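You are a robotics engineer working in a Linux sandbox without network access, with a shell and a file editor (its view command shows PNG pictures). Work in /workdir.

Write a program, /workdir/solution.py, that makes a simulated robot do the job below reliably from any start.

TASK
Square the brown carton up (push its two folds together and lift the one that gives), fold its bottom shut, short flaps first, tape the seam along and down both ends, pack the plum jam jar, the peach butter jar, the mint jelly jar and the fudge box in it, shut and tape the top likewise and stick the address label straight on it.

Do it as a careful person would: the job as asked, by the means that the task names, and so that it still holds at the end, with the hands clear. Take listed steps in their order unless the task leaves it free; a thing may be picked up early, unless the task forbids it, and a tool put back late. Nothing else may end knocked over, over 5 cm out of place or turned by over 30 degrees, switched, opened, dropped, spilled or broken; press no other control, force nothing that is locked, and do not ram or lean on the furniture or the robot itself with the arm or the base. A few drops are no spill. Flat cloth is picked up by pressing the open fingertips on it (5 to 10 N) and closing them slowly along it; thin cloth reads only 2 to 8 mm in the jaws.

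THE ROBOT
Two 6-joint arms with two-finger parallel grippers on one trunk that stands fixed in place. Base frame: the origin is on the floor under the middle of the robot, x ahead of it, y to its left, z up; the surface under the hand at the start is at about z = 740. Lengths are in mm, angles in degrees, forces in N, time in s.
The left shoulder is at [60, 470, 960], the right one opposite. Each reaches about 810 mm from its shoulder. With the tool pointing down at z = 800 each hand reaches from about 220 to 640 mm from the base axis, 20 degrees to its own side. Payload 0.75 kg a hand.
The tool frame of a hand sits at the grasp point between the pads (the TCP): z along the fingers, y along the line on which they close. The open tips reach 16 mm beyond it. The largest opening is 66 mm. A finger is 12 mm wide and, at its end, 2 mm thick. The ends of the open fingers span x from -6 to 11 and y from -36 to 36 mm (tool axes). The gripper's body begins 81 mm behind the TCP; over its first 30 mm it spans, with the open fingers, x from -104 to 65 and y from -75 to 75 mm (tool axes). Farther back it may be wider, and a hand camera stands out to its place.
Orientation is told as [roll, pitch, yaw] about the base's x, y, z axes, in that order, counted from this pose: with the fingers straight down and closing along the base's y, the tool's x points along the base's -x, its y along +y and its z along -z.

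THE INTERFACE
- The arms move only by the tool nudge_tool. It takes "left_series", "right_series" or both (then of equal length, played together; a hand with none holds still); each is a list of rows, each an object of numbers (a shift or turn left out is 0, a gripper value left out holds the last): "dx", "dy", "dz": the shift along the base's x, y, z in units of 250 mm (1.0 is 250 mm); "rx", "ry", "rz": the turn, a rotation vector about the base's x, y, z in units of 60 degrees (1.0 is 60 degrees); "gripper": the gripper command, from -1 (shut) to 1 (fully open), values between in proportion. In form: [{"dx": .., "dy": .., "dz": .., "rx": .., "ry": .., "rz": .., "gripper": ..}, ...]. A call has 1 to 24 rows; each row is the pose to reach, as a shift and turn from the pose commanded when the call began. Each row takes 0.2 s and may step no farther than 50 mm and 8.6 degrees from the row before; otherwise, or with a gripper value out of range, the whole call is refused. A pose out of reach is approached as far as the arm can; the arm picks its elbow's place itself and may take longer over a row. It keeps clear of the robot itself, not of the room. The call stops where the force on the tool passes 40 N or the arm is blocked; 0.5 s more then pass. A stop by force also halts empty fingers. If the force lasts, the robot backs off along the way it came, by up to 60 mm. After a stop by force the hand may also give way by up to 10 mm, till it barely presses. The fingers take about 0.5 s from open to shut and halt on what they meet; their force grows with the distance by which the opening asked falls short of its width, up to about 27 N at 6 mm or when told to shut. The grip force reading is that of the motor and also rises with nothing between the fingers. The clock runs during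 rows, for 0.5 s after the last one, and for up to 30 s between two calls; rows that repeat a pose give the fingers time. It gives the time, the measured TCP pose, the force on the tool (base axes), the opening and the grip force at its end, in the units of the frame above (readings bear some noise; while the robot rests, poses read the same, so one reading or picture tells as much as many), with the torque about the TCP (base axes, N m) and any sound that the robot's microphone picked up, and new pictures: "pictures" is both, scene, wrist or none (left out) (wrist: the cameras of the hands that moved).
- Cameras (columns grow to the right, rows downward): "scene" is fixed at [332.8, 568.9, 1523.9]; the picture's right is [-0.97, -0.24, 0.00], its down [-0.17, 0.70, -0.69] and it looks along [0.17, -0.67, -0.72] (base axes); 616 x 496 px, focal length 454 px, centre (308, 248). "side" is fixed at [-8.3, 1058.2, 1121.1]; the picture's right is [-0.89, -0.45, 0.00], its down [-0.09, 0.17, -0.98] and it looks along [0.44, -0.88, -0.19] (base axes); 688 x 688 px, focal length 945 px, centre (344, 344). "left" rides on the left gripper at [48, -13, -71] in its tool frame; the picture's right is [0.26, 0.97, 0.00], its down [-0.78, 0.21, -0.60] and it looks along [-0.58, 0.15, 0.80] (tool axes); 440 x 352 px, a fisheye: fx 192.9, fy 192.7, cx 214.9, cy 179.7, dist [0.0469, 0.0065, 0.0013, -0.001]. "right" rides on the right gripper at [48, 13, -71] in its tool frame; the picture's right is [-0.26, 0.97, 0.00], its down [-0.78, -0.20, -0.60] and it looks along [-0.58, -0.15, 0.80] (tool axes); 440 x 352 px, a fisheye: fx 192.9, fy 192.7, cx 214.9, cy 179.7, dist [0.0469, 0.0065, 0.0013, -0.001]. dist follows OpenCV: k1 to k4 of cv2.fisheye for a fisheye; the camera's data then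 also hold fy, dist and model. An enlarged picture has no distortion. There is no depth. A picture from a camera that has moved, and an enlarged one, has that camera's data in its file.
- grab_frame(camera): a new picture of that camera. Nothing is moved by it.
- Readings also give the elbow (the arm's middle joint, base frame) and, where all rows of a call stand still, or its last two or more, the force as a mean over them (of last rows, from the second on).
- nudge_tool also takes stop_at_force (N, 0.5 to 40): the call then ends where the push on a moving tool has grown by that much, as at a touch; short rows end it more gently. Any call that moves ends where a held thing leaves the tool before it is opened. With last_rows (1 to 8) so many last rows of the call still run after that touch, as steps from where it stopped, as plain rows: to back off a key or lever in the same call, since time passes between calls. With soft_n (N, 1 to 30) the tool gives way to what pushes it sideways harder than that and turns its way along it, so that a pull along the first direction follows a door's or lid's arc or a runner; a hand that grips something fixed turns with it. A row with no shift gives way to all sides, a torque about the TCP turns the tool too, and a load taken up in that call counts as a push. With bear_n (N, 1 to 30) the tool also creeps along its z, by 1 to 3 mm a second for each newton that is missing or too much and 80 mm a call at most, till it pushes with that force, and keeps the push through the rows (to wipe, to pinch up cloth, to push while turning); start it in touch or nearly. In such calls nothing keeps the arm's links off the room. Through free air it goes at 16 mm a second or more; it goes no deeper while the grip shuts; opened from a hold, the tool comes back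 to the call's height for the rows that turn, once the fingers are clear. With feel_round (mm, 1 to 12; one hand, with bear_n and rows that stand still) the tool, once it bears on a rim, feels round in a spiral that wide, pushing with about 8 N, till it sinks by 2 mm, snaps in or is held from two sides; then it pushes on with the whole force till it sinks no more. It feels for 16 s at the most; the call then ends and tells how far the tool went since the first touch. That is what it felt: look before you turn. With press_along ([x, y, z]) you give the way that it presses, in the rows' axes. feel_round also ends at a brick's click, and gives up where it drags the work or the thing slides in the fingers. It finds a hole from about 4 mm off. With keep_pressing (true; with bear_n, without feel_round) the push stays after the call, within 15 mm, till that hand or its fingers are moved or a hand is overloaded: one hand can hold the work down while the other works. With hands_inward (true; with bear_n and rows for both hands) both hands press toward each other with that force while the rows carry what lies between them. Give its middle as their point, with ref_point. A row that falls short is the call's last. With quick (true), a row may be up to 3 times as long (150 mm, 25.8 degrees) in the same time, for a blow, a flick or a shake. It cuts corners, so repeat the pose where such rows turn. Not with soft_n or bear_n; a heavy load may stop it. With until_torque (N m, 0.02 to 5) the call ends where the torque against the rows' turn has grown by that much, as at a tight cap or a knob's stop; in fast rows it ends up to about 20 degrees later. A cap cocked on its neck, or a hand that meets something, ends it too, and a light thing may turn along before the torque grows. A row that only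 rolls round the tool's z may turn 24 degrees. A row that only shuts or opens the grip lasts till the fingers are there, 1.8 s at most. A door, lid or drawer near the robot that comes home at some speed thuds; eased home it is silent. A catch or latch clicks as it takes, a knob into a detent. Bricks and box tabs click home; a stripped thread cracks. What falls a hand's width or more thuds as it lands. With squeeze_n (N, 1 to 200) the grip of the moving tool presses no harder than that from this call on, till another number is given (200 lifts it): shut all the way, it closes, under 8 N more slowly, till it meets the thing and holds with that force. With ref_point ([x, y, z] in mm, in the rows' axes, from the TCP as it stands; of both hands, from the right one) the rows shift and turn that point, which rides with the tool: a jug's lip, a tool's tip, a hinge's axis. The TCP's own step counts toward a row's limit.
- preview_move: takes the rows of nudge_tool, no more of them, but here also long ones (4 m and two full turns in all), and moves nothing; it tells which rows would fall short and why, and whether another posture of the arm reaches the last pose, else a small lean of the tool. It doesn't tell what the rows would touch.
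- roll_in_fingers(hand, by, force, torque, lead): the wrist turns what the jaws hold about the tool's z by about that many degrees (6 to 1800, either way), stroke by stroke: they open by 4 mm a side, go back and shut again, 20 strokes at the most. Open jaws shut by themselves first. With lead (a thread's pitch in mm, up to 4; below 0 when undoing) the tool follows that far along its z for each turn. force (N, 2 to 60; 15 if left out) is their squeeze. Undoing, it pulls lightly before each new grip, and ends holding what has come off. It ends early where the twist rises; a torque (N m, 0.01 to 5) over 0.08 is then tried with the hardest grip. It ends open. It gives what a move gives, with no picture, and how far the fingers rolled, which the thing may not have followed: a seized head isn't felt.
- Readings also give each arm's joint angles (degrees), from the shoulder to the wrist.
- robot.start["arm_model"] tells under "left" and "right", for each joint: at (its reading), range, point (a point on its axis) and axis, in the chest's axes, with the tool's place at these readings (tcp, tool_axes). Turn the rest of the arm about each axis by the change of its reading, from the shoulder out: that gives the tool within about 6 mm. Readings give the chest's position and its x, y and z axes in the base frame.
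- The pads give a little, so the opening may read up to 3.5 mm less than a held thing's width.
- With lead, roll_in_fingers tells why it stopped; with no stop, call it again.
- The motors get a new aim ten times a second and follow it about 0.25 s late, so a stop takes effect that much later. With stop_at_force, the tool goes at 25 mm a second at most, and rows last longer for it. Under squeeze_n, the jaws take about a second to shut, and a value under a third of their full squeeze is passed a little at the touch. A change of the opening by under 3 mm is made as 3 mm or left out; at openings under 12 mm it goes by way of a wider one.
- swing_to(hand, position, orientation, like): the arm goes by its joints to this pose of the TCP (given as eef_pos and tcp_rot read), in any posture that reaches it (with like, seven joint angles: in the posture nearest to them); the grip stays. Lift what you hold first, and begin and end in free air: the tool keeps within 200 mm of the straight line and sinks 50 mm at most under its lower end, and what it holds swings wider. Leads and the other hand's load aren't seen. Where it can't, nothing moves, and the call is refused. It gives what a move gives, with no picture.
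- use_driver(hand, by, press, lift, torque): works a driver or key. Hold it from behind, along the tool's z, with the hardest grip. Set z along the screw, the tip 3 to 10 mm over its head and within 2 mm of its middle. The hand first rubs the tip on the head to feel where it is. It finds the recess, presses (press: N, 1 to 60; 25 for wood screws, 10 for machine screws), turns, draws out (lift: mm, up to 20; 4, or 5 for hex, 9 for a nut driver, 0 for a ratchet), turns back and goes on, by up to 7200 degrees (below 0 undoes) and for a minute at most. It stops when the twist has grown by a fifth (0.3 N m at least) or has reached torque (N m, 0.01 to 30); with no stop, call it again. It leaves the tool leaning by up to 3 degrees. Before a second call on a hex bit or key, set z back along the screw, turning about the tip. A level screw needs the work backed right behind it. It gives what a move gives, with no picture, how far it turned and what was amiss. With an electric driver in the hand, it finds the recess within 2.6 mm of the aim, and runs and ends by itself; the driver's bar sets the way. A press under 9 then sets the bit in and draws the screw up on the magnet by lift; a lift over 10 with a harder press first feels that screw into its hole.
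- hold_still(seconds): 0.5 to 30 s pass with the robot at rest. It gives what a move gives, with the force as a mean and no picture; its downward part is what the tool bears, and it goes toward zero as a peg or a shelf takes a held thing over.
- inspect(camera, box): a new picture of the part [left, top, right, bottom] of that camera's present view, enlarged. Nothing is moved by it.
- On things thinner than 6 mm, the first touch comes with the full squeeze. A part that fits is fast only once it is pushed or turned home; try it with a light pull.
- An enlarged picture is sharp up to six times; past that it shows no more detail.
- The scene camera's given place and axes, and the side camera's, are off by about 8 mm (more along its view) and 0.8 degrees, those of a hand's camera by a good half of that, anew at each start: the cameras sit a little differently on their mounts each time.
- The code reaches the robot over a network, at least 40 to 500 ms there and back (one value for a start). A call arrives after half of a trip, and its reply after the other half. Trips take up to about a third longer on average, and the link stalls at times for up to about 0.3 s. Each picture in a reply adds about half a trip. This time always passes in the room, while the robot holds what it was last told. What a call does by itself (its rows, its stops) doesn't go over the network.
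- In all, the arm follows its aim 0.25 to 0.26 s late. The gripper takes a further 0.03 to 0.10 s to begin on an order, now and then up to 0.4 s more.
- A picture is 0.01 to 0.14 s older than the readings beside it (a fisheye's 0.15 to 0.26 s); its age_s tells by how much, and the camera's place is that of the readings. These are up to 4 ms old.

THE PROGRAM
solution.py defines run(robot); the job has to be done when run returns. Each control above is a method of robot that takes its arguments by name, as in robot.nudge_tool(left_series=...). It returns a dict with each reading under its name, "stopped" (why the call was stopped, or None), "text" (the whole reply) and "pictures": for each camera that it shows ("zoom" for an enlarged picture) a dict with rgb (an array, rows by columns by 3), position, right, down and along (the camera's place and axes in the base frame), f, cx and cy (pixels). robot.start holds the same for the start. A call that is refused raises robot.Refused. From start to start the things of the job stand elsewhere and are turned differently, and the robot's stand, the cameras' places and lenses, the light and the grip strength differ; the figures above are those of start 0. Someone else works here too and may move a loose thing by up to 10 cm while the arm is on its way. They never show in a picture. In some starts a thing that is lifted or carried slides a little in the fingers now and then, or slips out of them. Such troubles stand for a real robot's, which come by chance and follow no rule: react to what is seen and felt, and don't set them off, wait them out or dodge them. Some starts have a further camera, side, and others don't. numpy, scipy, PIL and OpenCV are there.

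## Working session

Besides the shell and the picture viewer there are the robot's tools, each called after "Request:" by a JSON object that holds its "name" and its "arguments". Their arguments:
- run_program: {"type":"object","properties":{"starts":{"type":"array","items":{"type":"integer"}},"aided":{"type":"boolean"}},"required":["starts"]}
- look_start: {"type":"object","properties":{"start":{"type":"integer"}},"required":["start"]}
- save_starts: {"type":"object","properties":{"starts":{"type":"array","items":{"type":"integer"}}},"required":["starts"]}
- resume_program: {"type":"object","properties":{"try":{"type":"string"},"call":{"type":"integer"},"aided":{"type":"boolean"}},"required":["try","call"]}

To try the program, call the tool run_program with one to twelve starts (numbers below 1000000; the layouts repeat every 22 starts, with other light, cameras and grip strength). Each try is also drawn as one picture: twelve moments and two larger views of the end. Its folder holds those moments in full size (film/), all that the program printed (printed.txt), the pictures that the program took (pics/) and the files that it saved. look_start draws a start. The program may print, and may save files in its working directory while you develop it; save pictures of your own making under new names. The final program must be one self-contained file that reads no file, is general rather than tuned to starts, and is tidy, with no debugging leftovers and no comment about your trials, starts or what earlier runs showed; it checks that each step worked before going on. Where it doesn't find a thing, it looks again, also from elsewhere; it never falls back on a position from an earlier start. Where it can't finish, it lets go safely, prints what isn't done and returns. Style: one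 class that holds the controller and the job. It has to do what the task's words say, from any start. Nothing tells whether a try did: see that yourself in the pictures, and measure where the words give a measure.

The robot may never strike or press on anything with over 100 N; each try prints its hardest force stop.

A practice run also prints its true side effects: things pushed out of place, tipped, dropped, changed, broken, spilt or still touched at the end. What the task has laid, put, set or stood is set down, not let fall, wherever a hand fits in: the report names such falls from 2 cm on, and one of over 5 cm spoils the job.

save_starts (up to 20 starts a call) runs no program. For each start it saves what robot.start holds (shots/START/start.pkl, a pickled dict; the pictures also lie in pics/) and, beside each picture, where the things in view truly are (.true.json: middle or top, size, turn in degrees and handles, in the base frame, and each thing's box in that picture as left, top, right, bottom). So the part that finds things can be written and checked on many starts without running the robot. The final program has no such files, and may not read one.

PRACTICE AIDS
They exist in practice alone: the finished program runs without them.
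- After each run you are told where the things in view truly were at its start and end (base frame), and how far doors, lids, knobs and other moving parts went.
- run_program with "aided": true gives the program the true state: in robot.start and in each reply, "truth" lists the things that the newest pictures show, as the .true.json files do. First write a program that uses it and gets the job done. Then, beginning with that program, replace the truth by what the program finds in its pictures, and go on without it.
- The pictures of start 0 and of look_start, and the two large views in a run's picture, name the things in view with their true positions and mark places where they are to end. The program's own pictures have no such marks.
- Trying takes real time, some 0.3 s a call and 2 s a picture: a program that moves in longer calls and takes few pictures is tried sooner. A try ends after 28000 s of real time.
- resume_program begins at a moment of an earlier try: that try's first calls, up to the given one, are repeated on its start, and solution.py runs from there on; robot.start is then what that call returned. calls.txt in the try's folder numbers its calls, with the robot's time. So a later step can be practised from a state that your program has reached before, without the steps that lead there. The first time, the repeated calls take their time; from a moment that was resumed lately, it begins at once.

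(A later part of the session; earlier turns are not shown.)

```bash
cd /workdir && ls && wc -l lib.py exp/*.py tools/*.py
```

```text
data
exp
lib.py
mk
pics
pv
runs
shots
solution.py
start0
tools
view
  173 lib.py
   22 exp/cal.py
   30 exp/common.py
   24 exp/e1.py
   17 exp/e10.py
   14 exp/e11.py
   22 exp/e12.py
   20 exp/e13.py
   37 exp/e14.py
   18 exp/e15.py
   13 exp/e16.py
   14 exp/e17.py
   20 exp/e18.py
   18 exp/e19.py
   16 exp/e2.py
   40 exp/e20.py
   25 exp/e21.py
   23 exp/e3.py
   14 exp/e4.py
   26 exp/e5.py
   19 exp/e6.py
   30 exp/e7.py
   20 exp/e8.py
   34 exp/e9.py
   23 tools/campose.py
   37 tools/fitcal.py
   13 tools/mont.py
   26 tools/rect.py
   14 tools/summ.py
   15 tools/summ2.py
  817 total
```

```bash
cd /workdir && cat lib.py && cat exp/common.py && cat mk pv
```

```text
import math, json
import numpy as np
from scipy.spatial.transform import Rotation as Rot
np.set_printoptions(precision=1, suppress=True, linewidth=160)
R0 = np.diag([-1., 1., -1.])
SH = {'left': np.array([60., 470., 960.]), 'right': np.array([60., -470., 960.])}
def V(*a): return np.array(a, float)
def unit(v): v = np.asarray(v, float); return v/np.linalg.norm(v)
def rot(ax, deg): return Rot.from_rotvec(unit(ax)*math.radians(deg)).as_matrix()
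def Rx(d): return rot([1,0,0], d)
def Ry(d): return rot([0,1,0], d)
def Rz(d): return rot([0,0,1], d)
def rpy2R(r): return Rot.from_euler('xyz', r, degrees=True).as_matrix() @ R0
def R2rpy(R): return Rot.from_matrix(R @ R0).as_euler('xyz', degrees=True)
def rv(R): return np.degrees(Rot.from_matrix(R).as_rotvec())
def frame(z, y=None, x=None):
    z = unit(z)
    if y is not None:
        y = np.asarray(y, float); y = unit(y - z*(y@z)); return np.c_[np.cross(y, z), y, z]
    x = np.asarray(x, float); x = unit(x - z*(x@z)); return np.c_[x, np.cross(z, x), z]
LIM = np.array([[-175,175],[-104,70],[2,178],[-175,175],[-105,126],[-175,175]], float)
def fk(side, q):
    s = -1 if side == 'left' else 1
    A = Rz(s*q[0]); e1 = math.radians(78.79-q[1]); e2 = 90-q[1]-q[2]
    el = SH[side] + A @ V(math.cos(e1), 0, math.sin(e1))*305.9
    F = A @ Ry(-e2); w = el + F[:, 0]*300
    T = F @ Rx(s*q[3]) @ Ry(q[4]) @ Rx(s*q[5])
    R = np.c_[-T[:, 2], T[:, 1], T[:, 0]]
    return w + R[:, 2]*199.7, R, el, w
def ik(side, p, R):
    s = -1 if side == 'left' else 1
    w = p - R[:, 2]*199.7 - SH[side]
    az = math.degrees(math.atan2(w[1], w[0])); r = math.hypot(w[0], w[1]); d = math.hypot(r, w[2])
    if d > 605.5: return []
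    a = math.degrees(math.acos((305.9**2+d*d-300**2)/(2*305.9*d))); b = math.degrees(math.acos((300**2+d*d-305.9**2)/(2*300*d)))
    e = math.degrees(math.atan2(w[2], r)); q1 = 78.79-(e+a); q2 = 90-q1-(e-b)
    F = Rz(az) @ Ry(-(e-b)); M = F.T @ np.c_[R[:, 2], R[:, 1], -R[:, 0]]
    q4 = math.degrees(math.acos(np.clip(M[0,0],-1,1)))
    q3 = math.degrees(math.atan2(M[1,0], -M[2,0])); q5 = math.degrees(math.atan2(M[0,1], M[0,2]))
    wr = lambda a: (a+180) % 360-180
    return [V(s*az,q1,q2,s*q3,q4,s*q5), V(s*az,q1,q2,s*wr(q3+180),-q4,s*wr(q5+180))]
def margin(q): return min((q-LIM[:,0]).min(), (LIM[:,1]-q).min())
LO = V(-.17,.15,.05,-.3,-.3,-.3); HI = V(.17,2.2,1.0,.25,.3,.3)
def mix(a, b, t):
    return a[0]+(b[0]-a[0])*t, Rot.from_rotvec(np.radians(rv(b[1]@a[1].T))*t).as_matrix()@a[1]
def gap(a, b): return np.linalg.norm(a[0]-b[0]), np.linalg.norm(rv(a[1]@b[1].T))
class Bot:
    def __init__(self, robot, st=None):
        self.r = robot; self.last = robot.start; self.truth = {}; self.fresh = {}
        if 'left_eef_pos' not in self.last: self.last = robot.hold_still(seconds=0.5)
        self.cmd = {}; self.qd = {}; self.off = {}; self.raw = {}
        for s in SH:
            self.off[s] = (LO+HI)/2; self.sync(s)
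            if st:
                self.qd[s] = V(*st[s][:6]); self.off[s] = V(*st[s][6:]); self.cmd[s] = fk(s, self.qd[s])[:2]; self.raw[s] = fk(s, self.qd[s]-self.off[s])[:2]
    def near(self, s, p, R, q):
        sol = ik(s, p, R)
        if not sol:
            w = p-R[:,2]*199.7-SH[s]; d = np.linalg.norm(w); print('  ! far', s, round(d-605)); sol = ik(s, p-w*(1-603/d), R)
        return min(sol, key=lambda x: np.abs(x-q).sum())
    def sync(self, s):
        self.cmd[s] = self.pose(s); self.qd[s] = self.near(s, *self.cmd[s], self.q(s)); self.raw[s] = fk(s, self.qd[s]-self.off[s])[:2]
    def pose(self, s): return V(*self.last[s+'_eef_pos']), rpy2R(self.last[s+'_tcp_rot'])
    def q(self, s): return np.delete(V(*self.last[s+'_joint angles']), 2)
    def force(self, s): return V(*self.last[s+'_contact_force'])
    def show(self, tag='', sides=('left','right')):
        o = [str(tag)]
        for s in sides:
            p, R = self.pose(s); cp, cR = self.cmd[s]
            o.append('%s %s e%s F%s o%.1f' % (s[0], np.round(p).astype(int), np.round(p-cp).astype(int), np.round(self.force(s)).astype(int), self.last[s+'_opening']))
        print(' '.join(' '.join(o).split()))
    def path(self, left=None, right=None, v=150., w=30., hold=0, comp=True, free=False, **kw):
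        paths = {s: x for s, x in (('left', left), ('right', right)) if x is not None}
        cur = {s: self.cmd[s] for s in paths}; st = {s: (self.qd[s], self.off[s], self.raw[s]) for s in paths}; rows = []
        for k in range(len(next(iter(paths.values())))):
            n = 1; tg = {}
            for s in paths:
                p, R, g = (list(paths[s][k])+[None, None])[:3]
                tg[s] = cur[s][0] if p is None else np.asarray(p, float), cur[s][1] if R is None else R, g
                d, a = gap(tg[s], cur[s]); n = max(n, math.ceil(d/(v*.2)-1e-6), math.ceil(a/(w*.2)-1e-6))
            for i in range(1, n+1):
                new = {}; m = 1
                for s in paths:
                    q = self.near(s, *mix(cur[s], tg[s], i/n), st[s][0]); dq = q-st[s][0]
                    if margin(q) < 0: print('  ! limit', s, q)
                    off = np.clip(st[s][1]-dq*15, LO, HI) if comp else st[s][1]
                    new[s] = q, off, fk(s, q-off)[:2]
                    d, a = gap(new[s][2], st[s][2]); m = max(m, math.ceil(d/49), math.ceil(a/8.4))
                for j in range(1, m+1):
                    rows.append({s: (new[s][0], new[s][1], mix(st[s][2], new[s][2], j/m), tg[s][2]) for s in paths})
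                st = new
            cur = {s: tg[s][:2] for s in paths}
        rows += [rows[-1]]*hold
        for a in range(0, len(rows), 24):
            args = {}
            for s in paths:
                p0, Rc = self.raw[s]; ser = []
                for r in rows[a:a+24]:
                    (p, R), g = r[s][2:]
                    d = (p-p0)/250; r = rv(R@Rc.T)/60
                    row = dict(dx=d[0], dy=d[1], dz=d[2], rx=r[0], ry=r[1], rz=r[2])
                    if g is not None: row['gripper'] = np.clip(g/33-1, -1, 1)
                    ser.append({k: float(x) for k, x in row.items()})
                args[s+'_series'] = ser
            self.last = self.r.nudge_tool(**args, **kw)
            extra = [l for l in self.last['text'].split('\n') if not l.startswith(('left_', 'right_', 'time', 'chest')) and 'joints allow' not in l]
            if extra: print('  !', extra)
            for s in paths:
                self.qd[s], self.off[s], self.raw[s] = rows[a:a+24][-1][s][:3]; self.cmd[s] = fk(s, self.qd[s])[:2]
            if self.last['stopped']:
                for s in paths: self.off[s] = V(0,.1,0,0,0,0); self.sync(s)
                return False
        if free:
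            for s in paths:
                if gap(self.pose(s), self.cmd[s])[0] > 4: self.sync(s)
        return True
    def go(self, s, p=None, R=None, g=None, **kw): return self.path(**{s: [(p, R, g)]}, **kw)
    def by(self, s, d, **kw): return self.go(s, self.cmd[s][0]+np.asarray(d, float), **kw)
    def grip(self, s, g, **kw): return self.go(s, g=g, hold=2, **kw)
    def swing(self, s, p, R, q=None):
        if q is None: q = max(ik(s, np.asarray(p, float), R)[:1], key=margin)
        self.last = self.r.swing_to(hand=s, position=[float(x) for x in p], orientation=[float(x) for x in R2rpy(R)], like=[float(x) for x in np.insert(q, 2, 0)])
        if self.last['stopped']: print('  ! swing', self.last['stopped'])
        self.raw[s] = (np.asarray(p, float), R); self.cmd[s] = self.pose(s); self.qd[s] = self.near(s, *self.cmd[s], self.q(s)); self.off[s] = self.qd[s]-self.near(s, *self.raw[s], self.q(s))
    def zoom(self, cam, p, half):
        c = self.cams[cam]; d = np.asarray(p, float)-c['position']; z = d@c['along']
        u = c['cx']+c['f']*(d@c['right'])/z; v = c['cy']+c['f']*(d@c['down'])/z; h = c['f']*half/z
        H, W = 2*c['cy'], 2*c['cx']; hw = h*W/H
        r = self.r.inspect(camera=cam, box=[int(max(0,u-hw)), int(max(0,v-h)), int(min(W,u+hw)), int(min(H,v+h))])
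        self.note(r); return r
    def snap(self, cam):
        r = self.r.grab_frame(camera=cam); self.note(r); return r
    def note(self, r):
        t = r.get('truth') or []
        if isinstance(t, dict): t = t['things']
        self.fresh = {x['name']: x for x in t}; self.truth.update(self.fresh)
    def carton(self, tag=''):
        t = self.fresh; c = t.get('brown carton')
        print(tag, 'C', c and (c['centre'], c['yaw'], c['tilt']), ' '.join('%s=%g' % (''.join(w[0] for w in n.split()[2:]), x['now']) for n, x in sorted(t.items()) if 'now' in x))
    def state(self, tag=''):
        with open('state.txt', 'a') as f: f.write(json.dumps([tag, self.last['time'], {s: [round(float(x),3) for x in np.r_[self.qd[s], self.off[s]]] for s in SH}])+'\n')
def tip(p, R, t=16.): return np.asarray(p, float)-R[:,2]*t, R
CAMP = {'left': V(48,-13,-71), 'right': V(48,13,-71)}
def aim(s, eye, at, y):
    """tool pose that puts the camera at eye, with `at` seen 25 deg off the tool z toward the image top"""
    R = frame(np.asarray(at, float)-eye, y=y) @ Ry(8)
    return np.asarray(eye, float)-R@CAMP[s], R
ROLLER = V(234,-35,0)
def gunR(al, az=0):
    a = math.radians(al); u = V(math.cos(a),0,-math.sin(a)); v = V(math.sin(a),0,math.cos(a))
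    return Rz(az)@np.c_[u, v, np.cross(u, v)]
def gunpose(roller, al, az=0, grasp=V(42,0,0), Rg=R0):
    G = gunR(al, az); return np.asarray(roller, float)+G@(grasp-ROLLER), G@Rg
def follow(s, poses, n=6):
    """best wrist branch for a list of poses: (smallest margin, joint path)"""
    ps = [poses[0][:2]]+[mix(a[:2], b[:2], (i+1)/n) for a, b in zip(poses, poses[1:]) for i in range(n)]
    best = (-999, None)
    for q in ik(s, *ps[0]):
        qs = [q]
        for p in ps[1:]:
            sol = ik(s, *p)
            if not sol: return -999, None
            qs.append(min((x+360*np.round((qs[-1]-x)/360) for x in sol), key=lambda x: np.abs(x-qs[-1]).sum()))
        m = min(min(map(margin, qs)), 30)-max(0, 15-min(abs(q[4]) for q in qs))+(.1 if q[4] > 0 else 0)
        if m > best[0]: best = m, qs
    return best
def chk(tag, s, poses):
    m, qs = follow(s, poses); print(tag, s, round(m), qs and (np.min(qs, 0).round().astype(int).tolist(), np.max(qs, 0).round().astype(int).tolist())); return qs and qs[0]
def load(s, p, R, kg=.45):
    sol = ik(s, p, R)
    if not sol: return 99
    _, _, el, w = fk(s, sol[0]); r = w-SH[s]; r[2] = 0; r = unit(r)
    return 9.81*(2.29*(el-SH[s])@r+1.417*(w-el)@r+100*R[:,2]@r+kg*(p-SH[s])@r)/1000
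def RS(k,t): return Rx(-k*t)@frame(V(0,0,-1),x=V(0,-k,0))
def RY(k,t): return Rx(-k*t)@R0
def RF(p): return frame(V(math.cos(math.radians(p)),0,-math.sin(math.radians(p))),y=V(0,-1,0))
def cs(a): return math.cos(math.radians(a)),math.sin(math.radians(a))
K=(('left',1),('right',-1))
from scipy.optimize import least_squares
def gun_truth(b,G0):
    t=b.fresh.get('red tape gun')
    if not t: return None
    H=V(*t['handles'][0]); d=V(*t['centre'])-H
    def f(x):
        G=Rot.from_rotvec(x).as_matrix()@G0
        return np.r_[G@V(94.3,17.2,0)-d, (math.degrees(math.acos(abs(G[2,2]) if t['tilt']<=90 and 0 else G[2,2]))-t['tilt'])*1.5, x*.5]
    r=least_squares(f,V(.01,.01,.01)); G=Rot.from_rotvec(r.x).as_matrix()@G0
    return H,G,r.cost
def gun_report(b,G0,tag=''):
    g=gun_truth(b,G0)
    if g is None: print(tag,'no gun'); return None
    H,G,c=g; p,R=b.pose('right'); Rg=G.T@R; gr=G.T@(p-H)
    print(tag,'roller',np.round(H+G@ROLLER),'u',np.round(G[:,0],2).tolist(),'w',np.round(G[:,2],2).tolist(),'grasp',np.round(gr),'gam %.0f inplane %.0f'%(math.degrees(math.atan2(Rg[2,2],Rg[0,2])),math.degrees(math.asin(Rg[1,2]))),'c%.1f'%c)
    return gr,Rg,G
def carton_truth(b):
    """centre of the upper face and rotation (x toward the back wall) of the bottom-up carton"""
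    t=b.fresh['brown carton']; Y=Rz(t['yaw']+90); return V(*t['centre'])+Y@V(74.5,0,50),Y
RG=Rz(180)@R0
def RN(p): return Ry(-(90-p))@R0
def work_truth(b,az):
    t=b.fresh['brown carton']; Y=Rz(t['yaw']+90); C=V(*t['centre'])+Y@V(74.5,0,50)
    a=t['yaw']; a=(a-az+90)%180-90+az
    return C,Rz(a),a
#!/bin/bash
# usage: ./mk exp/file.py start [run tag]   (prints the call number to resume from)
cat lib.py > solution.py
python3 - "$2" "$3" "$4" >> solution.py <<'P'
import json,sys,glob
s=sys.argv[1]
print('Bot.cams={k:{a:(np.array(b) if isinstance(b,list) else b) for a,b in v.items()} for k,v in',{c:json.load(open(f'/workdir/shots/{s}/pics/000_{c}.json')) for c in('scene','side')},'.items()}')
st=None
if sys.argv[2]:
    d=glob.glob('/workdir/runs/%03d*'%int(sys.argv[2]))[0]
    tag,t,st=[x for x in map(json.loads,open(d+'/state.txt')) if str(x[0])==sys.argv[3]][-1]
    n=[l.split()[0] for l in open(d+'/calls.txt') if l.split()[0].isdigit() and float(l.split()[1])<=t+.051][-1]
    print('resume',d,n,file=sys.stderr)
print('ST=',st)
P
cat exp/common.py $1 >> solution.py
python3 -c "import ast;ast.parse(open('/workdir/solution.py').read())"
#!/bin/bash
# usage: ./pv run cols width [first last]: montage of the run's pictures to view/a.jpg
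d=$(ls -d runs/$(printf %03d $1)*); f=$(ls $d/pics/*.png | grep -v /000_ | sed -n "${4:-1},${5:-99}p")
python3 tools/mont.py view/a.jpg $2 $3 $f
```

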